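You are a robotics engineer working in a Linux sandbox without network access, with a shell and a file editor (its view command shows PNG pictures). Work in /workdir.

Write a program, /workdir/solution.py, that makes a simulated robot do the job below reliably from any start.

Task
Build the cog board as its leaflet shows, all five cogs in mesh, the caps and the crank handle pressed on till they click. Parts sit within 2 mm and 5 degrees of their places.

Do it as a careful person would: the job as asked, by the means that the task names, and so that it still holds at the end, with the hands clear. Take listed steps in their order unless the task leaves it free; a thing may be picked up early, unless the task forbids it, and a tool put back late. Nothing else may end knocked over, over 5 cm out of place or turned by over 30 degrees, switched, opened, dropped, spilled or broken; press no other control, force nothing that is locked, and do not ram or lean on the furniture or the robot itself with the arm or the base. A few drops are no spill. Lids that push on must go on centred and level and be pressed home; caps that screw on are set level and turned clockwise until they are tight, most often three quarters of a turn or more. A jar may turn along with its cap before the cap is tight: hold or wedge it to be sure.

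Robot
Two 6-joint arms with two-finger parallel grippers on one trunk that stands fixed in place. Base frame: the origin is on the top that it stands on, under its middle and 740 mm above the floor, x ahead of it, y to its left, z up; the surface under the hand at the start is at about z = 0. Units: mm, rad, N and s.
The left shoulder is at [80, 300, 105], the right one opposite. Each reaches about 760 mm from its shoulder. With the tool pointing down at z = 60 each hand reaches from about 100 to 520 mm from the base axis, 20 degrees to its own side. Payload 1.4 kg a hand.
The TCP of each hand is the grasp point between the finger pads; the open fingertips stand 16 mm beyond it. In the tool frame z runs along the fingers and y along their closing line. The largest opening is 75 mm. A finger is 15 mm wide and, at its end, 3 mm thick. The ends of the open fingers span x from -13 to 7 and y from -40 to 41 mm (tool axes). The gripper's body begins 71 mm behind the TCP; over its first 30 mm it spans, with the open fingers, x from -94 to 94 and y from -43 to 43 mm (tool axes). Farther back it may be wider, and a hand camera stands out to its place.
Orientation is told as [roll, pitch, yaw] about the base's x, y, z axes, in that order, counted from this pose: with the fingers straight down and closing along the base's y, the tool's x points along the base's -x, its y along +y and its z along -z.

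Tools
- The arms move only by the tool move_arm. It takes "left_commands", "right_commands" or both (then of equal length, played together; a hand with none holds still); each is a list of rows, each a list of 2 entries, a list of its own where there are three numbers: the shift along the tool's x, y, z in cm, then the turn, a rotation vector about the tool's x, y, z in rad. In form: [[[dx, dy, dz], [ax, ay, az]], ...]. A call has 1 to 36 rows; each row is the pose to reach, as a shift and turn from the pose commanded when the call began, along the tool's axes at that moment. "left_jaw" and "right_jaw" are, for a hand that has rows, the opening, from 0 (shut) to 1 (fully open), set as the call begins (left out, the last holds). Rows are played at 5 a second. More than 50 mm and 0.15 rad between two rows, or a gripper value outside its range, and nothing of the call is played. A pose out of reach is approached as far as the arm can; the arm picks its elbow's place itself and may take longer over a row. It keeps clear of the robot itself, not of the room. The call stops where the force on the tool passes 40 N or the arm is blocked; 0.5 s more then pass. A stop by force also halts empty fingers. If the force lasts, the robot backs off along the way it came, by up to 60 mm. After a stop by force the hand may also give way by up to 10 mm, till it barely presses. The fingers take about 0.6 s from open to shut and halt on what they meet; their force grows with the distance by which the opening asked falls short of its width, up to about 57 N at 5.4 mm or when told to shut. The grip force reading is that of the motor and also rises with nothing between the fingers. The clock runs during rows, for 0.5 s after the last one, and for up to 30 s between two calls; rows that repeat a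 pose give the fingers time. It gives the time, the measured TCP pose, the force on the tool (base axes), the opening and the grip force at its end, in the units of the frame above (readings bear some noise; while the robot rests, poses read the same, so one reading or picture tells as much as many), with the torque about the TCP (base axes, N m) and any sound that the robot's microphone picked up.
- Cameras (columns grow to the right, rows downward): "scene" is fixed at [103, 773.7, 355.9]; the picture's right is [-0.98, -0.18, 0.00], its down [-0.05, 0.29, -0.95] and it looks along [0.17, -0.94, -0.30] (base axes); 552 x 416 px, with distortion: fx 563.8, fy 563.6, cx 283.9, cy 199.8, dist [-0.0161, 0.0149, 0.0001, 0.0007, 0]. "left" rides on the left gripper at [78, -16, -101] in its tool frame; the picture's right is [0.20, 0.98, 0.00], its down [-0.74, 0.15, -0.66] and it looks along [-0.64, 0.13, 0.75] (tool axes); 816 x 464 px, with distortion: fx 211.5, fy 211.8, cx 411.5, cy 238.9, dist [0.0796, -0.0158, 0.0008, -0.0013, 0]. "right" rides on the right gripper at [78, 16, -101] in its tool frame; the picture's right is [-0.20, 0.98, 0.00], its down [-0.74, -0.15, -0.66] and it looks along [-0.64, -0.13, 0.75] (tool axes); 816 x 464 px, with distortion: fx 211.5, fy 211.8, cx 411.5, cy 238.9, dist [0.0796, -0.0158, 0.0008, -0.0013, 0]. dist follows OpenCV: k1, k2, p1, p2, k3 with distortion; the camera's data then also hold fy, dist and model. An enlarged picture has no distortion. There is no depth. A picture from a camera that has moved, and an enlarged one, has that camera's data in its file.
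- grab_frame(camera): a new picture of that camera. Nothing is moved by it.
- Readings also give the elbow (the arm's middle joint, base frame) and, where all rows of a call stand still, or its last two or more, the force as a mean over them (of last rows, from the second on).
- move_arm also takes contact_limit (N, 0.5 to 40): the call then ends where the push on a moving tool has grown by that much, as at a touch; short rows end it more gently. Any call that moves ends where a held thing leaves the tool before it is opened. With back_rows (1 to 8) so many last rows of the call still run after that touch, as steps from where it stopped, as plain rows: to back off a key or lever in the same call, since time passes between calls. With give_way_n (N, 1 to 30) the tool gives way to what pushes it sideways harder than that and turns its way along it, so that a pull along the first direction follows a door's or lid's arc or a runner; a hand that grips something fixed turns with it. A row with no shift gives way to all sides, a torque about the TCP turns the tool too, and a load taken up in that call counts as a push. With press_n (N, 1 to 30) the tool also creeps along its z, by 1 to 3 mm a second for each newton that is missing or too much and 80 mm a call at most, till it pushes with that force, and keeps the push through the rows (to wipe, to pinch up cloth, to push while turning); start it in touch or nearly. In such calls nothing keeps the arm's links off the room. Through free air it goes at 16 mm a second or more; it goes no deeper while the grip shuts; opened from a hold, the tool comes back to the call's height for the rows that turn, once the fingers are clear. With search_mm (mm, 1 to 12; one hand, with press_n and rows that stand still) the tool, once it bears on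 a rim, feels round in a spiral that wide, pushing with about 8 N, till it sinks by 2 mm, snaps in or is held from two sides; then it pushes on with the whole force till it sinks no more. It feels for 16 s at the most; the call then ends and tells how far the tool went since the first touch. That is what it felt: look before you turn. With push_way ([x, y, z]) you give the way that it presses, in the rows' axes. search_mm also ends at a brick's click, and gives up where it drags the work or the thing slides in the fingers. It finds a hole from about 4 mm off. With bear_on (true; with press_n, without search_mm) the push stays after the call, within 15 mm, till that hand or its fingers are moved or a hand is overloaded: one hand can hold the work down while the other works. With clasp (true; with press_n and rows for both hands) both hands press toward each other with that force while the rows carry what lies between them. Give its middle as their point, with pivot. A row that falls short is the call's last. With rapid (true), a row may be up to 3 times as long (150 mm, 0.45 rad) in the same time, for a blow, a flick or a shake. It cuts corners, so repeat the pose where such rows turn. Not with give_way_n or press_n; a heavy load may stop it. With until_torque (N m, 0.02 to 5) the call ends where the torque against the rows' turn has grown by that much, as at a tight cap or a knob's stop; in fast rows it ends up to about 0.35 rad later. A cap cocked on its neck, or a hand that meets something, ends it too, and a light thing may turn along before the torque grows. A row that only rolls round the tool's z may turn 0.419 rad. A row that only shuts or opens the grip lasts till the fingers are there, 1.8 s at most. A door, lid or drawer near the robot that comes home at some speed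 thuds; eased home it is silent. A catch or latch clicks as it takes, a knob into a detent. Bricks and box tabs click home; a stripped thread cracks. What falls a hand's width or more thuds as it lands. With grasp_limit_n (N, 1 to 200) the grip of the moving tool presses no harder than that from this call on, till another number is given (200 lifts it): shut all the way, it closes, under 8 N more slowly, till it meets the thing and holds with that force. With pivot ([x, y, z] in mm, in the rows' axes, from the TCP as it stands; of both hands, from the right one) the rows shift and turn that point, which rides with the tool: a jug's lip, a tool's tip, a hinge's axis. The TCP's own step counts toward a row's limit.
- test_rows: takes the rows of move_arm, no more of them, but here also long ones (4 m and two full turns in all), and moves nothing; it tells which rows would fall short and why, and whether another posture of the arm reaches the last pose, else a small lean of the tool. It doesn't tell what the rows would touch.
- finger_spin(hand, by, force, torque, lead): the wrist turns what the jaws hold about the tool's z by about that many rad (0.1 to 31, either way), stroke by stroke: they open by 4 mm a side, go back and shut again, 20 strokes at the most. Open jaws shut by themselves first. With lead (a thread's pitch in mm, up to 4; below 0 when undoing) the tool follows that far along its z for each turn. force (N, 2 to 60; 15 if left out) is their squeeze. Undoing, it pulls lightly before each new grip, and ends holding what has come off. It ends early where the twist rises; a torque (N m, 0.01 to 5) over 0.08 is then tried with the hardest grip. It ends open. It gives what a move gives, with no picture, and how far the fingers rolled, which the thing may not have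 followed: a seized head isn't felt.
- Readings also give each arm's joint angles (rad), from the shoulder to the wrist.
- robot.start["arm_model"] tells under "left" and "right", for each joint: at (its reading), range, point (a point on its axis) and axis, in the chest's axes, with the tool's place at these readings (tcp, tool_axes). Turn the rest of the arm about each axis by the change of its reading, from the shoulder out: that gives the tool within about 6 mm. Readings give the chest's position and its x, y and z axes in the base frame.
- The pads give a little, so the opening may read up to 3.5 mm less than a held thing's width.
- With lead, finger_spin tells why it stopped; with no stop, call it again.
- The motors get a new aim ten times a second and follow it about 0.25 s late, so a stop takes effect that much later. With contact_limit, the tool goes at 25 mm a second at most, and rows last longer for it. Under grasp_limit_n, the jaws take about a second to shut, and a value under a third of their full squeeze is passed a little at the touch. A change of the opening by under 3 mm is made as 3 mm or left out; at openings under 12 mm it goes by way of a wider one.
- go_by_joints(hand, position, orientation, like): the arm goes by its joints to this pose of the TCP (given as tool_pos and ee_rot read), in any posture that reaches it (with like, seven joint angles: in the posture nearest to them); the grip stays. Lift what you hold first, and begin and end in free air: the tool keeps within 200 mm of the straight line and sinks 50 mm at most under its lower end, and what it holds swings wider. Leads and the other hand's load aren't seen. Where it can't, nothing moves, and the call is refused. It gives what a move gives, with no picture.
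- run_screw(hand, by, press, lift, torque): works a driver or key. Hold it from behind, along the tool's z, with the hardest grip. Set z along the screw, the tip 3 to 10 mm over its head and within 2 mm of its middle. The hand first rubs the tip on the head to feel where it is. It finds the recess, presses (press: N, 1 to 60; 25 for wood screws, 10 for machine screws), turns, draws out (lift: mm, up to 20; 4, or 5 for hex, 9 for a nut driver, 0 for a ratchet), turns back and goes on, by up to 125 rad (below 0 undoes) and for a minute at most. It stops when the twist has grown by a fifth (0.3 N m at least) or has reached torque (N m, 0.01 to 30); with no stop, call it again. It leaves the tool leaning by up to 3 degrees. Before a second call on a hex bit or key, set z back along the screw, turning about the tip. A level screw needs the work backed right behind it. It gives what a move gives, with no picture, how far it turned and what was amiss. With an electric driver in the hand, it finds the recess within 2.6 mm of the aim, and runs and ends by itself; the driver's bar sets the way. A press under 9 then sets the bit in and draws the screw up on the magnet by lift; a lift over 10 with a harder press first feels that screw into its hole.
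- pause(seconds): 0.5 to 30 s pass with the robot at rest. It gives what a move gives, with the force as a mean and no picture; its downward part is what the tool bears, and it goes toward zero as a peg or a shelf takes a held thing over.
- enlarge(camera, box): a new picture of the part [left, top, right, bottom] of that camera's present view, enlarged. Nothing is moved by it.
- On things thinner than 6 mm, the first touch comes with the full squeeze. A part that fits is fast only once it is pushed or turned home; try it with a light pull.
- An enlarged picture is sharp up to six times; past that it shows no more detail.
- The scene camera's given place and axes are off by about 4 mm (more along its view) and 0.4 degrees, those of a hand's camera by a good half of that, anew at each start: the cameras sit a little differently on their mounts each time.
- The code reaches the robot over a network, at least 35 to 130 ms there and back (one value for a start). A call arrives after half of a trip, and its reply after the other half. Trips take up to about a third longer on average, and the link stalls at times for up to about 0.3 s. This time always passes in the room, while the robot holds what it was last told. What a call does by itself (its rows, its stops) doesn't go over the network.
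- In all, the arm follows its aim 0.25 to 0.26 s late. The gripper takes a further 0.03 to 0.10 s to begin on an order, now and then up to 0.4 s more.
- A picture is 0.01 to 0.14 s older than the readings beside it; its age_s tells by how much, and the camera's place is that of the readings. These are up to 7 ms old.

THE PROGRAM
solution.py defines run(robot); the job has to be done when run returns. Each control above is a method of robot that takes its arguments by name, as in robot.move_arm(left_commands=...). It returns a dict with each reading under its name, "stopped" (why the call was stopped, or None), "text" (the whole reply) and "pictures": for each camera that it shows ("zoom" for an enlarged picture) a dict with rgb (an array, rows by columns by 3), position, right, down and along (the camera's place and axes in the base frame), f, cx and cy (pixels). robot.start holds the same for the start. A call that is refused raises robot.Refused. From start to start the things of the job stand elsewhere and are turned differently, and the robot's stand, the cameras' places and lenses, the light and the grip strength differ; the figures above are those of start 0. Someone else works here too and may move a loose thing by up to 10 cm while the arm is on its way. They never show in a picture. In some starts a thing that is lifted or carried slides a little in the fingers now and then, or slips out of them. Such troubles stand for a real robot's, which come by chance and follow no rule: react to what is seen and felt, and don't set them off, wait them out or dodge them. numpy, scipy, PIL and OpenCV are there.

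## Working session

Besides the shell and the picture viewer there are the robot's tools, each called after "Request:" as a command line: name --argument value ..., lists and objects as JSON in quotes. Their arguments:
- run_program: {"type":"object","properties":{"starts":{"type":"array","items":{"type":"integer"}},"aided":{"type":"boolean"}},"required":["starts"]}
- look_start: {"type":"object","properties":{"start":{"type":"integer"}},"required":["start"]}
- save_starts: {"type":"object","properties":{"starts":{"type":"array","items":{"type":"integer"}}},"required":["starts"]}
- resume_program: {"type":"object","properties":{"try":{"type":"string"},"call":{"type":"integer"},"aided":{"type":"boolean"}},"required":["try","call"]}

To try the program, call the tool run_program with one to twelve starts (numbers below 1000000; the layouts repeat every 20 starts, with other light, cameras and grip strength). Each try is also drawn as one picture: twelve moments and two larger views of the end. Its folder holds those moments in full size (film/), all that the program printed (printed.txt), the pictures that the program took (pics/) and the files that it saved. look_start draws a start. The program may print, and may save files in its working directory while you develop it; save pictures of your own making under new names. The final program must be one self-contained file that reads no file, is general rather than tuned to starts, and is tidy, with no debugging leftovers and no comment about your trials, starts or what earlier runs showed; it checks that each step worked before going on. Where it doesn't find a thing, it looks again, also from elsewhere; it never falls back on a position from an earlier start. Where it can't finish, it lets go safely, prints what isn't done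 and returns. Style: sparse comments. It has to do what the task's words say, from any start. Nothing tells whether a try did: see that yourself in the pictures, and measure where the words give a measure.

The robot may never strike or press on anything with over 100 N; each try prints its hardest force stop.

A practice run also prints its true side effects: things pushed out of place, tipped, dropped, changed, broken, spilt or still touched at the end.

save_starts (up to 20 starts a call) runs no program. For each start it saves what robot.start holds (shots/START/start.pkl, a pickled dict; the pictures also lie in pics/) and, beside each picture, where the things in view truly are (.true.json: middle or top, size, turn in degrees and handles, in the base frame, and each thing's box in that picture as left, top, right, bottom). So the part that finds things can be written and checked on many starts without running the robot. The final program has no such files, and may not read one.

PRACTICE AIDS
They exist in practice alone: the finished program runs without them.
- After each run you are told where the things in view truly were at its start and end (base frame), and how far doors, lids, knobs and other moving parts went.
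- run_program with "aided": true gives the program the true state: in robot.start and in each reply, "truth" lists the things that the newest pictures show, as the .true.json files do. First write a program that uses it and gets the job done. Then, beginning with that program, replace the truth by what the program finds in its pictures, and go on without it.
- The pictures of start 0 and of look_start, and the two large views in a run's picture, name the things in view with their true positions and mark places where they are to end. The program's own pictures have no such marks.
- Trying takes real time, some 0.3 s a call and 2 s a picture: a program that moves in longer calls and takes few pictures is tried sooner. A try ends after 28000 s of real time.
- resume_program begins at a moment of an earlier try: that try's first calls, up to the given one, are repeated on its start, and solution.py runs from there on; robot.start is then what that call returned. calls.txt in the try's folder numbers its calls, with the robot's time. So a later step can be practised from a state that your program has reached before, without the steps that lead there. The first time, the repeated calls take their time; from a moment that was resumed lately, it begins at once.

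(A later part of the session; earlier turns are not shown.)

```bash
cd /workdir; cat src/c_arm.py
```

```text
# ---------------------------------------------------------------- arms

STIFFNESS = np.array([80, 80, 80, 10, 10, 10]) * 1e3
FRICTION = np.array([5, 17, 13, 12, 9, 11]) * 1e-3
BACKLASH = np.array([2.6, 1.2, 0.4, 0.9, 1.6, 1.5]) * 1e-3
STICK = np.array([3, 5, 3.5, 3, 3, 3.5]) * 1e-3
LOW_LIFT = 68.0
SUBSETS = [np.flatnonzero([n >> j & 1 for j in range(6)]) for n in range(1, 64)]

# Errors of an arm's readings: joint offsets, sag, tool, base, and what is left at the present pose.
ERROR_MEAN = np.r_[np.zeros(6), -0.01, -0.003, -0.025, -0.03, np.zeros(17)]
ERROR_SPREAD = np.r_[[0.04] * 6, 0.01, 0.01, 0.015, 0.015, [1.5] * 3, [0.01] * 3, [40.0] * 3, 0.005, 0.005,
                     [0.5] * 3, [0.002] * 3]
DRIFT = slice(21, 27)


class Setback(Exception):
    """A step did not work and has to be taken up again."""


class Arm:
    """Drives one arm joint by joint, making up for friction."""

    def __init__(self, robot, side):
        self.robot, self.side = robot, side
        self.sign = 1 if side == "left" else -1
        self.base = np.array([60.0, 300.0 * self.sign, 105.0])
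        self.error = ERROR_MEAN.copy()
        self.lag = np.array([FRICTION, FRICTION])
        self.slack = np.zeros(6)
        self.q = self.aim = self.mate = None
        self.snapped = self.synced = False
        self.read(robot.start)
        picture = robot.start["pictures"][side]
        self.mount = self.told_mount = inv(self.reading) @ camera_pose(picture)
        self.mount_doubt = np.diag([2.0] * 3 + [0.004] * 3) ** 2
        self.gain = white_balance(picture)
        self.looked_from = self.reading
        self.load = self.grasp = None
        self.doubts = 0

    def read(self, reply):
        a = np.array(reply[self.side + "_joint angles"])
        R = Rotation.from_euler("xyz", reply[self.side + "_ee_rot"]).as_matrix() @ DOWN
        self.width, self.text = reply[self.side + "_width"], reply["text"]
        self.snapped |= "snap" in self.text or "click" in self.text
        self.force = np.array(reply[self.side + "_ft_force"])  #dbg
        if reply.get("stopped"):
            self.synced = self.mate.synced = False
        self.arrive(pose(reply[self.side + "_tool_pos"], R),
                    np.r_[-self.sign * a[0], a[1], a[3], a[4], self.sign * (a[5] - PI / 2), self.sign * a[6]])

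    def arrive(self, reading, rough):
        q = inverse(self.base, reading)
        q = rough if q is None else q
        if self.q is not None:
            self.slack = np.clip(self.slack + q - self.q, -BACKLASH, BACKLASH)
        self.q, self.reading = q, reading

    def model(self, q, error=None):
        """Where the tool truly is at these joint angles."""
        e = self.error if error is None else error
        T, J = forward(self.base, q), jacobian(self.base, q)
        weight = (J[2] + np.cross(J[3:].T, T[:3, :3] @ [-40, 0, -120])[:, 2]) / 300
        T = forward(self.base, q + e[:6] + np.r_[0, e[6:10], 0] * weight) @ nudge(np.eye(4), e[10:16])
        stand = pose(self.base + e[16:19], rot([e[19], e[20], 0])) @ pose(-self.base)
        return nudge(stand @ T, e[DRIFT])

    @property
    def joints(self):
        return self.q - self.slack

    @property
    def tool(self):
        return self.model(self.joints)

    @property
    def held(self):
        return self.tool @ self.grasp

    @property
    def camera(self):
        return self.tool @ self.mount

    def solve(self, T):
        q = self.joints
        for _ in range(3):
            q = inverse(self.base, forward(self.base, q) @ inv(self.model(q)) @ T)
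            if q is None:
                return None
        return q if (q > LOW).all() and (q < HIGH).all() else None

    def sync(self):
        """Makes the commanded pose a known one."""
        q = np.clip(self.q, LOW, HIGH)
        T = forward(self.base, q)
        angles = Rotation.from_matrix(T[:3, :3] @ DOWN).as_euler("xyz")
        self.read(self.robot.go_by_joints(hand=self.side, position=T[:3, 3].tolist(), orientation=angles.tolist()))
        self.aim, self.synced = q, True

    def rows(self, poses):
        start = inv(forward(self.base, self.aim))
        return [[((start @ T)[:3, 3] / 10).tolist(), between(np.eye(4), start @ T)[3:].tolist()] for T in poses]

    def play(self, aims, jaw=None):
        steps = [self.aim]
        for aim in aims:
            d = between(forward(self.base, steps[-1]), forward(self.base, aim))
            n = int(max(norm(d[:3]) / 45, norm(d[3:]) / 0.14)) + 1
            steps += list(np.linspace(steps[-1], aim, n + 1)[1:])
        for k in range(1, len(steps), 36):
            part = steps[k:k + 36]
            order = {self.side + "_commands": self.rows([forward(self.base, q) for q in part])}
            if jaw is not None:
                order[self.side + "_jaw"] = min(jaw / 75, 1.0)
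            reply = self.robot.move_arm(**order)
            self.aim = part[-1]
            self.read(reply)
            trace(self, reply, part)  #dbg
            if reply["stopped"] or "out of reach" in self.text:
                self.aim, self.synced = self.q, False
                raise Setback("the %s arm was stopped: %s" % (self.side, reply["stopped"] or "out of reach"))

    def back_off(self):
        up = self.reading[2, :3] * np.clip(120 - self.reading[2, 3], 0, 70) / 10
        rows = [[(up * k / 4).tolist(), [0, 0, 0]] for k in range(1, 5)]
        self.read(self.robot.move_arm(**{self.side + "_commands": rows}))
        self.sync()

    def can_reach(self, T, spare):
        """Whether the tool can come down to T, and `spare` nearer to the base, without meeting the robot."""
        inward = (self.base - T[:3, 3]) * [1, 1, 0]
        if norm(inward) > 230:
            return True
        q = self.solve(pose(inward * spare / norm(inward)) @ T)
        if q is None:
            return False
        rows = self.rows([forward(self.base, posture) for posture in self.climb(q, T[2, 3] + 80)[::-1]])
        return "short" not in self.robot.test_rows(**{self.side + "_commands": rows})["text"]

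    def ahead(self, way):
        return np.where(way > 0, self.lag[0], -self.lag[1]) * (way != 0)

    def follow(self, path, jaw=None, free=True):
        """Runs through joint angles, each joint led by its friction."""
        way, mark, turned, aims = np.zeros(6), self.joints, self.q, []
        for q in path:
            moves = np.abs(q - mark) > 0.003
            new = np.where(moves, np.sign(q - mark), way)
            turned, way, mark = np.where(new != way, mark, turned), new, np.where(moves, q, mark)
            aims.append(q + self.ahead(way) + np.where(way == 0, self.slack, way * BACKLASH))
        self.play(aims + aims[-1:], jaw)
        moved = (self.q - turned) * way > 0.012
        self.slack = np.where(moved, way * BACKLASH, self.slack)
        if not free:
            return
        lag = self.aim - self.q
        if (np.abs(lag) > FRICTION + 0.045).any():
            raise Setback("the %s arm fell short of its aim" % self.side)
        for j in np.flatnonzero(moved & (lag * way > 0)):
            self.lag[int(way[j] < 0), j] += 0.25 * (abs(lag[j]) - self.lag[int(way[j] < 0), j])

    def path(self, q0, q1, step):
        """Joint angles along a straight line, bent out where it comes near the arm's base."""
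        a, b = (forward(self.base, q)[:3, 3] - self.base for q in (q0, q1))
        nearest = min(norm(a[:2]), norm(b[:2]), 240)
        n = int(max(norm(b - a) / step, np.abs(q1 - q0).max() / 0.13)) + 1
        out = []
        for s in np.arange(1, n + 1) / n:
            plain, p = q0 + (q1 - q0) * s, a + (b - a) * s
            p[:2] *= max(nearest / norm(p[:2]), 1)
            T = forward(self.base, plain)
            swing = bearing(p) - bearing(T[:3, 3] - self.base)
            q = inverse(self.base, pose(self.base + p, rot([0, 0, swing]) @ T[:3, :3]))
            out.append(plain if q is None else np.clip(q, LOW, HIGH))
        return out

    def above(self, q, height):
        """The posture over q with the tool at least that high, kept away from the edges of the reach."""
        T = self.model(q)
        if T[2, 3] >= height:
            return q
        out = (T[:3, 3] - self.base) * [1, 1, 0]
        r = norm(out)
        least = np.clip(150 - r, 0, 1.5 * max(height - LOW_LIFT, 0))
        for shift in least + np.sign(250 - r) * np.array([0, 10, 20, 35, 50, 70]):
            for tilt in (0, 0.1, 0.25, 0.45):
                change = np.r_[out * shift, np.cross(out, [0, 0, tilt])] / r
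                found = self.solve(nudge(raised(T, height - T[2, 3]), change))
                if found is not None:
                    return found
        raise Setback("the %s arm cannot rise here" % self.side)

    def climb(self, q, height):
        return [q, self.above(q, min(height, LOW_LIFT)), self.above(q, height)]

    def goal(self, T):
        q = self.solve(T)
        if q is None:
            raise Setback("out of the %s arm's reach" % self.side)
        return q

    def line(self, T, jaw=None, step=15.0):
        self.follow(self.path(self.joints, self.goal(T), step), jaw)

    def travel(self, T, height, jaw=None):
        """Up to a safe height, over, and down to T."""
        end = self.goal(T)
        stops = self.climb(self.joints, height) + self.climb(end, height)[::-1]
        path = []
        for q0, q1, step in zip(stops, stops[1:], (12, 20, 35, 20, 6)):
            if np.abs(q1 - q0).max() > 0.002:
                path += self.path(q0, q1, step) + [q1]
        self.follow(path or [end], jaw)

    def grip(self, width):
        self.play([self.q] * 4, width)

    def holds(self, kind):
        return -4.5 < self.width - kind.width < 1.5

    def settle(self, goal, point, tolerance, later=()):
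        """Inches single joints till a point of the tool is where it would be at goal.

        Joints in `later` are left alone and counted as if they were there already.
        """
        later = list(later)
        target = forward(self.base, goal) @ pose(point)
        J = jacobian(self.base, goal)
        J[:3] += np.cross(J[3:].T, target[:3, 3] - forward(self.base, goal)[:3, 3]).T
        J /= np.array(tolerance)[:, None]
        scatter = ((J * STICK) ** 2).sum(0)
        last = np.zeros(6)
        for attempt in range(12):
            off = goal - self.joints
            off[later] = 0
            miss = J @ off
            if miss @ miss < 1.5 + 0.25 * attempt:
                break
            options = []
            for subset in SUBSETS:
                if not set(subset) & set(later):
                    move = np.zeros(6)
                    move[subset] = np.linalg.lstsq(J[:, subset], miss, rcond=None)[0]
                    options.append((((miss - J @ move) ** 2).sum() + 0.3 * scatter[subset].sum(), move))
            move = min(options, key=lambda option: option[0])[1]
            way = np.sign(move)
            lead = self.ahead(way) * np.clip(0.6 + 25 * np.abs(move), 0, 1)
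            lead = np.where(way == last, way * np.maximum(way * lead, way * (self.aim - self.q)), lead)
            self.play([self.q + lead + np.where(way == last, 0.7, 1) * move])
            last = way

    def dip(self, goal):
        """Sinks by the shoulder joint alone, so that the other joints stay as they were settled."""
        for extra in (0.003, 0.009, 0.015, 0.021):
            left = goal[1] - self.joints[1]
            if left < 0.002:
                return
            self.play([self.q + np.eye(6)[1] * ((left + extra) * share + self.lag[0, 1])
                       for share in (0.3, 0.6, 1, 1)])
            note("dipped", "%.1f" % ((goal[1] - self.joints[1]) * 1000), self.force)  #dbg

    def push(self, force):
        """Leans straight down with this force, as far as the joints' springs allow."""
        offset = jacobian(self.base, self.q).T @ [0, 0, -force, 0, 0, 0] / STIFFNESS
        sunk = norm((forward(self.base, self.q + offset) - self.reading)[:3, 3])
        aim = self.q + offset * min(135 / sunk, 1)
        self.play([(self.aim + aim) / 2, aim, aim])


class Tracker:
    """Kalman filter over both arms' errors and the board's pose."""

    def __init__(self, arms):
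        n = len(ERROR_MEAN)
        self.arms, self.board = arms, None
        self.slots = {arm: np.arange(k * n, (k + 1) * n) for k, arm in enumerate(arms)}
        self.P = np.diag(np.r_[np.tile(ERROR_SPREAD, 2), np.ones(6)] ** 2)
        for arm in arms:
            self.anchor(arm)

    def anchor(self, arm):
        """Ties the model down: where an arm rests at first, its tool is about where it is read."""
        k, here = np.ix_(self.slots[arm], self.slots[arm]), arm.tool[:3, 3]
        H = np.array([arm.model(arm.q, arm.error + 1e-4 * d)[:3, 3] - here for d in np.eye(len(arm.error))]).T / 1e-4
        gain = self.P[k] @ H.T @ np.linalg.inv(H @ self.P[k] @ H.T + 4.0 ** 2 * np.eye(3))
        arm.error += gain @ (arm.reading[:3, 3] - here)
        self.P[k] -= gain @ H @ self.P[k]

    def loosen_board(self, shift, turn):
        self.P[-6:, -6:] += np.diag([shift, shift, 0, 0, 0, turn]) ** 2

    def reset_board(self, T):
        self.board = spin(heading(T), [T[0, 3], T[1, 3], 0])
        self.P[-6:], self.P[:, -6:] = 0, 0
        self.P[-6:, -6:] = np.diag([25, 25, 0.1, 0.0005, 0.0005, 0.15]) ** 2

    def arm_moved(self, arm):
        d = between(arm.looked_from, arm.reading)
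        keep = np.exp(-(norm(d[:3]) + 150 * norm(d[3:]) + 3) / 80)
        arm.looked_from = arm.reading
        arm.error[DRIFT] *= keep
        k = self.slots[arm][DRIFT]
        self.P[k] *= keep
        self.P[:, k] *= keep
        self.P[k, k] += (1 - keep ** 2) * ERROR_SPREAD[DRIFT] ** 2

    def predict(self, arm, joints):
        """The board in the camera's frame, its sensitivity to the state, and its covariance."""
        def seen(d):
            return inv(arm.model(joints, arm.error + d[:-6]) @ arm.mount) @ nudge(self.board, d[-6:])

        k = np.r_[self.slots[arm], -6:0]
        T = seen(np.zeros(len(k)))
        H = np.zeros((6, len(self.P)))
        H[:, k] = np.array([between(T, seen(1e-4 * d)) for d in np.eye(len(k))]).T / 1e-4
        return T, H, H @ self.P @ H.T

    def update(self, arm, joints, H, covariance, fit):
        gain = self.P @ H.T @ np.linalg.inv(covariance)
        for _ in range(4):
            d = gain @ between(inv(arm.model(joints) @ arm.mount) @ self.board, fit.pose)
            self.board = nudge(self.board, d[-6:])
            for each in self.arms:
                each.error += d[self.slots[each]]
        self.P -= gain @ (covariance - fit.covariance) @ gain.T
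        self.P = (self.P + self.P.T) / 2
```

```bash
cd /workdir; cat src/d_eyes.py src/z_debug.py
```

```text
# ---------------------------------------------------------------- what is where

class Thing:
    """A loose part as last seen."""

    def __init__(self, kind, T, score):
        self.kind, self.pose, self.score, self.sightings = kind, T, score, 1

    @property
    def belief(self):
        """Far sightings count less: the leaflet behind the board shows the parts too."""
        return self.score + 0.08 * min(self.sightings - 1, 2) - max(self.pose[0, 3] - 470, 0) / 300


class Seat:
    """A place on the board; `pose` is that of the part in it, in the board's frame."""

    def __init__(self, kind, peg, level, entry):
        self.kind, self.peg, self.level = kind, peg, level
        self.depth = entry - level
        self.lift = self.depth + 22
        self.exact = kind is COGS[0]
        self.name = kind.name if kind is not CAP else "cap over the " + COGS[peg].name
        self.pose, self.done = None, False


class Scene:
    """Keeps track of the board and the parts through the hand cameras."""

    def __init__(self, robot, arms):
        self.robot, self.arms = robot, arms
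        self.tracker = Tracker(arms)
        self.pegs, self.peg_doubt = None, None
        self.things, self.overviews, self.lost = [], [], set()
        self.seats = [Seat(kind, k, BOARD_TOP, STUD_TOP) for k, kind in enumerate(COGS)]
        self.seats += [Seat(CAP, k, SHOULDER, STUD_TOP) for k in range(5)]
        self.seats.append(Seat(HANDLE, 0, BOARD_TOP + 12, BOARD_TOP + PIN_TOP))

    @property
    def board(self):
        return self.tracker.board

    def filled(self):
        return [seat for seat in self.seats if seat.pose is not None]

    def ground(self, p):
        on_board = self.board is not None and (np.abs(apply(inv(self.board), p)[:2]) < BOARD_HALF).all()
        return BOARD_TOP if on_board else 2.0

    def goal(self, seat):
        """Where a seat's part belongs on the board; cogs turned to mesh, the crank as in the leaflet."""
        if seat.kind is HANDLE:
            return pose(np.r_[apply(self.seats[0].pose, [CRANK, 0, 0])[:2], seat.level])
        phase = -PI / 2
        if seat.kind.teeth and seat.peg:
            mate = self.seats[seat.peg - 1]
            line = bearing(self.pegs[seat.peg] - self.pegs[mate.peg])
            phase = line + PI + (PI - wrap((heading(mate.pose) - line) * mate.kind.teeth)) / seat.kind.teeth
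        return spin(phase, np.r_[self.pegs[seat.peg], seat.level])

    def place(self, seat):
        return self.board @ self.goal(seat)

    # pictures

    def wide(self, arm):
        return self.take(arm, self.robot.grab_frame(camera=arm.side)["pictures"][arm.side])

    def zoom(self, arm, centre, radius):
        """An enlarged picture of a ball round a point of the room."""
        lens = self.robot.start["pictures"][arm.side]
        X = apply(inv(arm.camera), centre)
        x = X[:2] / max(X[2], 30)
        u = x * (1 + lens["dist"][0] * min(x @ x, 2)) * lens["f"] + [lens["cx"], lens["cy"]]
        size = np.array(lens["rgb"].shape[1::-1])
        half = size / 2 / np.clip(size[1] / 2 / (radius * lens["f"] / max(X[2], 30) * np.sqrt(1 + x @ x)), 1.5, 5)
        u = np.clip(u, half, size - half)
        box = [int(v) for v in np.r_[np.ceil(u - half), u + half]]
        return self.take(arm, self.robot.enlarge(camera=arm.side, box=box)["pictures"]["zoom"])

    def take(self, arm, picture):
        arm.arrive(camera_pose(picture) @ inv(arm.told_mount), arm.q)
        self.tracker.arm_moved(arm)
        return View(picture, arm.gain)

    def blockers(self, arm, board=None, but=None):
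        """Convex bodies that may hide things from this camera."""
        tool = inv(arm.mount)
        out = [(planes, tool @ T) for planes, T in hand_hulls(arm.width)]
        if arm.load is not None and but is not arm:
            out += [(planes, tool @ arm.grasp) for planes in arm.load.hulls]
        if self.board is not None:
            board = inv(arm.camera) @ self.board if board is None else board
            out += [(planes, board @ seat.pose) for seat in self.filled() if seat is not but for planes in seat.kind.hulls]
        return out

    def covered(self, arm, view):
        mask = hand_mask(view, inv(arm.mount), arm.width)
        if arm.load is not None:
            mask |= arm.load.mesh.mask(view, inv(arm.mount) @ arm.grasp)
        return mask

    def calibrate(self, arm, view):
        """Corrects the camera's place on the hand from the fingers' outline."""
        T = inv(arm.mount)
        roots = hull([(x, y, z) for x in (-100, 8) for y in (-90, 90) for z in (-70, -38)])
        fit = Fit([view], [(Mesh(*[solid[1:] for solid in fingers(arm.width)]), "dark")], T, arm.mount_doubt,
                  [(roots, T)], [6, 4, 2.5, 1.5, 1, 0.7])
        note("mount", arm.side, fit.quality, fit.seen, between(arm.told_mount, inv(fit.pose)))  #dbg
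        snap("mount", [view], [(Mesh(*fingers(arm.width)), fit.pose)])  #dbg
        if fit.quality > 0.4:
            arm.mount, arm.mount_doubt = inv(fit.pose), fit.covariance + np.diag([0.3] * 3 + [0] * 3) ** 2

    # the board

    def fit_board(self, arm, views):
        T, H, covariance = self.tracker.predict(arm, arm.joints)
        doubt = np.sqrt(np.trace(covariance[:3, :3]) + 200 ** 2 * np.trace(covariance[3:, 3:]))
        reaches = [r for r in (70, 50, 50, 40, 28, 20, 14, 10, 6, 3.5, 2, 1.2, 0.8) if r < max(2.2 * doubt, 7)]
        layers = BOARD + ([] if self.pegs is None else [(Mesh(*[lathe(PEG, p, 20) for p in self.pegs]), None)])
        fit = Fit(views, layers, T, covariance, self.blockers(arm, T), reaches)
        share = (fit.agree + 3) / (fit.seen + 3)
        fit.good = (fit.agree[0] > 60 and share[0] > 0.7 and share[1] > 0.3 and share[-1] > 0.3 and fit.surprise < 9
                    and np.trace(fit.covariance[:3, :3]) < 3 ** 2)
        fit.accept = lambda: self.tracker.update(arm, arm.joints, H, covariance, fit)
        note("board", arm.side, fit.good, fit.agree, fit.seen, "doubt %.1f surprise %.1f" % (doubt, fit.surprise), np.sqrt(np.diag(fit.covariance))[:3])  #dbg
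        return fit

    def see_board(self, arm, views):
        """Updates the board's pose, searching for it anew if it is not where it was."""
        tracker = self.tracker
        before = tracker.board, tracker.P.copy()
        fit = None
        if self.board is not None:
            for shift in (0.2, 5):
                tracker.loosen_board(shift, shift / 150)
                fit = self.fit_board(arm, views)
                if fit.good:
                    break
        if fit is None or not fit.good:
            tries = []
            for T in guess_board(views[0], arm.camera, self.covered(arm, views[0])):
                tracker.reset_board(T)
                fit = self.fit_board(arm, views)
                if fit.good and (fit.agree[1] > 15 or fit.agree[2:].sum() > 80):
                    tries.append((fit, tracker.board))
            if not tries:
                tracker.board, tracker.P = before
                snap("noboard", views, [] if fit is None else [(m, fit.pose) for m, _ in BOARD])  #dbg
                return False
            fit, tracker.board = max(tries, key=lambda t: 2 * t[0].agree.sum() - t[0].seen.sum())
        fit.accept()
        if self.pegs is not None:
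            self.refine_pegs(views, fit.pose, self.blockers(arm))
        return True

    def refine_pegs(self, views, board, blockers):
        found = np.zeros(5, bool)
        for k, peg in enumerate(self.pegs):
            T = board @ pose(np.r_[peg, 0])
            fit = Fit(views, [(PEG_MESH, None)], T, spread(T, [1, 1, 0.05, 1e-4, 1e-4, 1e-4]), blockers, [2, 1.2, 0.8])
            if fit.agree[0] > 15 and fit.quality > 0.5:
                axes = board[:3, :2]
                noise = np.linalg.inv(axes.T @ fit.information[:3, :3] @ axes + 0.1 * np.eye(2)) + 0.2 ** 2 * np.eye(2)
                doubt = self.peg_doubt[k] + 0.2 ** 2 * np.eye(2)
                gain = doubt @ np.linalg.inv(doubt + noise)
                self.pegs[k] = peg + gain @ ((inv(board) @ fit.pose)[:2, 3] - peg)
                self.peg_doubt[k], found[k] = doubt - gain @ doubt, True
        return found

    def measure_pegs(self, shots):
        """Finds the pegs in enlarged pictures of the board; true if all five are confirmed."""
        self.pegs = find_pegs([shot[:3] for shot in shots])
        self.peg_doubt = np.array([np.eye(2)] * 5)
        found = sum(self.refine_pegs([view], T, blockers).astype(int) for view, T, _, blockers in shots)
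        links = norm(np.diff(self.pegs, axis=0), axis=1)
        note("pegs", self.pegs.ravel(), links, found)  #dbg
        for view, T, _, blockers in shots: snap("pegs", [view], [(PEG_MESH, T @ pose(np.r_[p, 0])) for p in self.pegs])  #dbg
        if found.min() < 2 or np.abs(links - LINKS_BETWEEN_PEGS).max() > 1.5:
            self.pegs = None
        return self.pegs is not None

    # the parts

    def find(self, view, camera, covered, kind):
        """Parts of a kind in a picture; once one has been lost, also those that have fallen over."""
        return find_parts(view, camera, covered, kind, self.ground, kind.upright + kind.fallen * (kind in self.lost))

    def spot_things(self, arm, joints, view, covered):
        camera = arm.model(joints) @ arm.mount
        seated = [(seat.kind, cv2.dilate(seat.kind.mesh.mask(view, inv(camera) @ self.board @ seat.pose), BRUSH))
                  for seat in self.filled()]
        for kind in filter(self.wanted, KINDS):
            masks = [mask for other, mask in seated if other is kind or kind not in self.lost]
            for score, T in self.find(view, camera, np.max([covered] + masks, 0), kind):
                same = [t for t in self.things if t.kind is kind and apart(t.pose, T) < 25]
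                if not same:
                    self.things.append(Thing(kind, T, score))
                    continue
                same[0].sightings += score > 0.65 and apart(same[0].pose, T) < 12
                if score > same[0].score:
                    same[0].pose, same[0].score = T, score

    def wanted(self, kind):
        return sum(seat.kind is kind and seat.pose is None for seat in self.seats)

    def best(self, kind, least=0.72):
        """The likeliest sightings, at most as many as there are such parts left."""
        found = [t for t in self.things if t.kind is kind and t.belief > least]
        return sorted(found, key=lambda t: -t.belief)[:self.wanted(kind)]

    def measure(self, arm, views, kind, T, sigma, reaches, but=None):
        """Fits a part near the pose T of the room; gives the fit and the pose."""
        T = inv(arm.camera) @ T
        fit = Fit(views, kind.layers, T, spread(T, sigma), self.blockers(arm, but=but), reaches)
        snap(kind.colour, views, [(kind.mesh, fit.pose)], self.blockers(arm, but=but))  #dbg
        note("measure", kind.name, "%.2f" % fit.quality, fit.seen, (arm.camera @ fit.pose)[:3, 3], "lean %.1f" % np.degrees(lean(arm.camera @ fit.pose)), np.sqrt(np.diag(fit.covariance))[:3])  #dbg
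        return fit, arm.camera @ fit.pose

    def see_thing(self, arm, thing):
        """Looks closely at a loose part and updates its pose; false if it is not about."""
        kind, view = thing.kind, self.wide(arm)
        covered = self.covered(arm, view)
        self.spot_things(arm, arm.joints, view, covered)
        self.things.remove(thing)
        found = [(apart(T, thing.pose) - 60 * score, T) for score, T in self.find(view, arm.camera, covered, kind)
                 if apart(T, thing.pose) < 140 and not self.seated_at(kind, T)]
        for _, T in sorted(found, key=lambda f: f[0])[:2]:
            close = self.zoom(arm, apply(T, [0, 0, kind.height / 2]), max(kind.radius, kind.height / 2) + 14)
            fit, T = self.study_thing(arm, close, kind, T)
            if fit.quality > 0.65:
                thing.pose = arm.camera @ turn_to_pin(close, fit.pose) if kind is COGS[0] else T
                thing.score = 1 + fit.quality
                self.things = [t for t in self.things
                               if t.kind is not kind or self.wanted(kind) > 1 and apart(t.pose, T) > 18] + [thing]
                return True
        return False

    def study_thing(self, arm, view, kind, near):
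        """Fits a loose part as standing upright or, if that explains the picture badly, as fallen."""
        def guesses(attitudes, within):
            found = find_parts(view, arm.camera, self.covered(arm, view), kind, self.ground, attitudes)
            return sorted((T for _, T in found if apart(T, near) < within), key=lambda T: apart(T, near))[:1]

        start = (guesses(kind.upright, 12) + [near])[0]
        best = self.measure(arm, [view], kind, start, [5, 5, 4, 0.015, 0.015, 0.1], [4, 2.5, 1.5, 1, 0.7])
        least = max(best[0].quality + 0.08, 0.75)
        for group in np.array_split(kind.fallen, 4) if least < 0.95 else []:
            for start in guesses(group, kind.height + 12):
                fit, T = self.measure(arm, [view], kind, start, [10, 10, 10, 0.2, 0.2, 0.2], [5, 4, 3, 2.5, 1.5, 1, 0.7])
                if fit.quality > least:
                    best, least = (fit, T), fit.quality
        return best

    def seated_at(self, kind, T):
        return any(seat.kind is kind and apart(self.board @ seat.pose, T) < 45 for seat in self.filled())

    def see_load(self, arm, views):
        """Updates how the part sits in the fingers."""
        kind, tool = arm.load, inv(arm.mount)
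        start = squared(arm.grasp)
        for loose, reaches in ((1, [3, 2, 1.2, 0.8, 0.6]), (3, [9, 6, 4, 2.5, 1.5, 1, 0.6])):
            sigma = np.array([1.2 * loose, 0.5, 1.2 * loose, 0.008, 0.015 * loose ** 2, 0.03 * loose])
            fit = Fit(views, kind.layers, tool @ start, spread(tool, sigma), self.blockers(arm, but=arm), reaches, margin=0.6)
            note("load", kind.name, "%.2f" % fit.quality, fit.seen, "surprise %.1f" % fit.surprise, between(arm.grasp, arm.mount @ fit.pose) * [1, 1, 1, 57, 57, 57], np.sqrt(np.diag(fit.covariance))[:3])  #dbg
            if fit.quality > 0.7 and fit.surprise < 4:
                break
        snap("load", views, [(kind.mesh, fit.pose)], self.blockers(arm, but=arm))  #dbg
        if fit.quality > 0.55:
            arm.grasp = arm.mount @ fit.pose
        arm.doubts = 0 if fit.quality > 0.55 else arm.doubts + 1
        return not arm.doubts

    def see_seat(self, arm, views, seat):
        """Measures the part in a seat; true if it is down and level. A cog's turn is updated."""
        fit, T = self.measure(arm, views, seat.kind, self.board @ seat.pose,
                              [0.6, 0.6, 2, 0.02, 0.02, 0.1], [3.5, 2, 1.2, 0.8], but=seat)
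        if seat.exact:
            T = arm.camera @ turn_to_pin(views[-1], fit.pose, 1.0)
        T = inv(self.board) @ T
        off = T[:3, 3] - self.goal(seat)[:3, 3]
        note("seat", seat.name, off, "lean %.1f turn %.1f" % (np.degrees(lean(T)), np.degrees(wrap(heading(T) - heading(seat.pose)))))  #dbg
        good = fit.quality > 0.55 and norm(off[:2]) < 2 and abs(off[2]) < 3 and lean(T) < 0.08
        if good:
            seat.pose = spin(heading(T), np.r_[T[:2, 3], seat.level])
        return good


import pickle as _pk, os as _os, time as _tm
_D = dict(n=0, t=0.0, calls=[], log=[], k=0, save=True, fits=[])
np.set_printoptions(precision=2, suppress=True, linewidth=250)
def note(*a):
    line = "[%d %.0fs] " % (_D["n"], _D["t"]) + " ".join(("%.2f" % x if isinstance(x, float) else str(x)) for x in a)
    if not _D["log"] or line != _D["log"][-1]: _D["log"].append(line)
def _extra(text): return [l for l in text.split("\n") if not l.startswith(("left_", "right_", "chest", "time_s", "left joints", "right joints"))]
def trace(arm, reply, part):
    if _extra(reply["text"]) or reply["stopped"]: note("REPLY", reply["stopped"], _extra(reply["text"]), arm.width)
def snap(name, views, items, blockers=()):
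    if not _D["save"]: return
    v = views[-1]; im = np.clip(v.image, 0, 255).astype(np.uint8)[..., ::-1].copy()
    for mesh, T in items:
        P, u, n = mesh.outline(v, T)
        for p in u[~hidden(apply(T, P), blockers, 0.6)]: cv2.circle(im, tuple(int(x) for x in np.round(p * 16)), 10, (255, 0, 255) if name in ("load", "white", "yellow", "green") else (255, 255, 0), -1, cv2.LINE_AA, 4)
    _D["k"] += 1; cv2.imwrite("d%03d_%02d_%s.jpg" % (_D["n"], _D["k"] % 100, name), im, [cv2.IMWRITE_JPEG_QUALITY, 88])
_view_init, _fit_init = View.__init__, Fit.__init__
def _vi(s, picture, *a, **k):
    s.src = picture.get("src"); _view_init(s, picture, *a, **k)
def _fi(s, views, layers, prior, covariance, blockers, reaches, **k):
    _fit_init(s, views, layers, prior, covariance, blockers, reaches, **k)
    import sys
    f = sys._getframe(1)
    if _D["save"]: _D["fits"].append(dict(n=_D["n"], who=f.f_code.co_name, by=f.f_back.f_code.co_name, views=[v.src for v in views], colours=[c for _, c in layers], meshes=[m.__dict__ for m, _ in layers], prior=prior, cov=covariance, blockers=blockers, reaches=reaches, kw=k, pose=s.pose, quality=s.quality))
View.__init__, Fit.__init__ = _vi, _fi
class record:
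    def __init__(s, r): s.r = r; s.start = r.start; s.Refused = r.Refused; _D["start"] = r.start
    def __getattr__(s, name):
        def call(**kw):
            out = getattr(s.r, name)(**kw); _D["n"] += 1; _D["t"] = out.get("time_s", _D["t"])
            keep = {k: v for k, v in out.items() if k != "pictures"}
            for c, p in out.get("pictures", {}).items(): p["src"] = (_D["n"] - 1, c, kw.get("camera"))
            keep["pictures"] = {c: {**{k: v for k, v in p.items() if k != "rgb"}, "png": cv2.imencode(".png", p["rgb"])[1] if _D["save"] else None} for c, p in out.get("pictures", {}).items()}
            _D["calls"].append((name, kw, keep)); return out
        return call
_run = run
def run(robot):
    try: _run(record(robot))
    finally:
        if _D["save"]:
            open("log.txt", "w").write("\n".join(_D["log"]) + "\n")
            _pk.dump((_D["start"], _D["calls"]), open("rec.pkl", "wb"))
            _pk.dump(_D["fits"], open("fits.pkl", "wb"))
            print("calls", _D["n"], "cpu %.0f" % _tm.process_time())

import json as _js, re as _re
def _scenario():
    try: return _js.load(open("/workdir/dev/test.json")).get(_re.search(r"start(\d+)", _os.getcwd()).group(1), {})
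    except Exception: return {}
_S = _scenario()
_put_on, _set_down, _press, _job_init = Job.put_on, Job.set_down, Job.press, Job.__init__
def _ji(s, robot):
    _job_init(s, robot); print("scenario", _S) if _S else None
def _po(s, arm, seat):
    k = str(s.scene.seats.index(seat)); d = _S.get("drop", {}).pop(k, None)
    if d:
        share, height, tilt, yaw = d[:4]
        start, goal = arm.held, s.scene.place(seat)
        p = start[:3, 3] * (1 - share) + goal[:3, 3] * share + np.r_[d[4:6] or [0, 0], 0]; p[2] = height
        a = bearing(p - arm.base) + yaw
        for t in (tilt, tilt * .8, tilt * .6, 0):
            T = pose(p, rot([-np.sin(a) * -t, np.cos(a) * -t, 0]) @ arm.tool[:3, :3] @ np.eye(3))
            T = pose(p, rot(np.array([-np.sin(a), np.cos(a), 0]) * -t) @ rot([0, 0, bearing(p - arm.base) - bearing(arm.tool[:3, 3] - arm.base)]) @ arm.tool[:3, :3])
            if arm.solve(T) is not None: break
        arm.travel(T, s.height(arm)); note("TESTDROP", seat.name, p, t)
        arm.grip(75); arm.grip(0)
        raise Setback("test drop")
    _D["seat"] = k
    return _put_on(s, arm, seat)
def _pr(s, arm, forces):
    if arm.load and _D.get("seat") in _S.get("weak", []): forces = [3] if forces[0] < 10 else []
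    return _press(s, arm, forces)
Job.put_on, Job.press, Job.__init__ = _po, _pr, _ji
_see_seat = Scene.see_seat
def _ss(s, arm, views, seat):
    k = str(s.seats.index(seat))
    if _S.get("blind", {}).get(k, 0) > 0 and not seat.done:
        _S["blind"][k] -= 1; note("TESTBLIND", seat.name); return False
    return _see_seat(s, arm, views, seat)
Scene.see_seat = _ss
```

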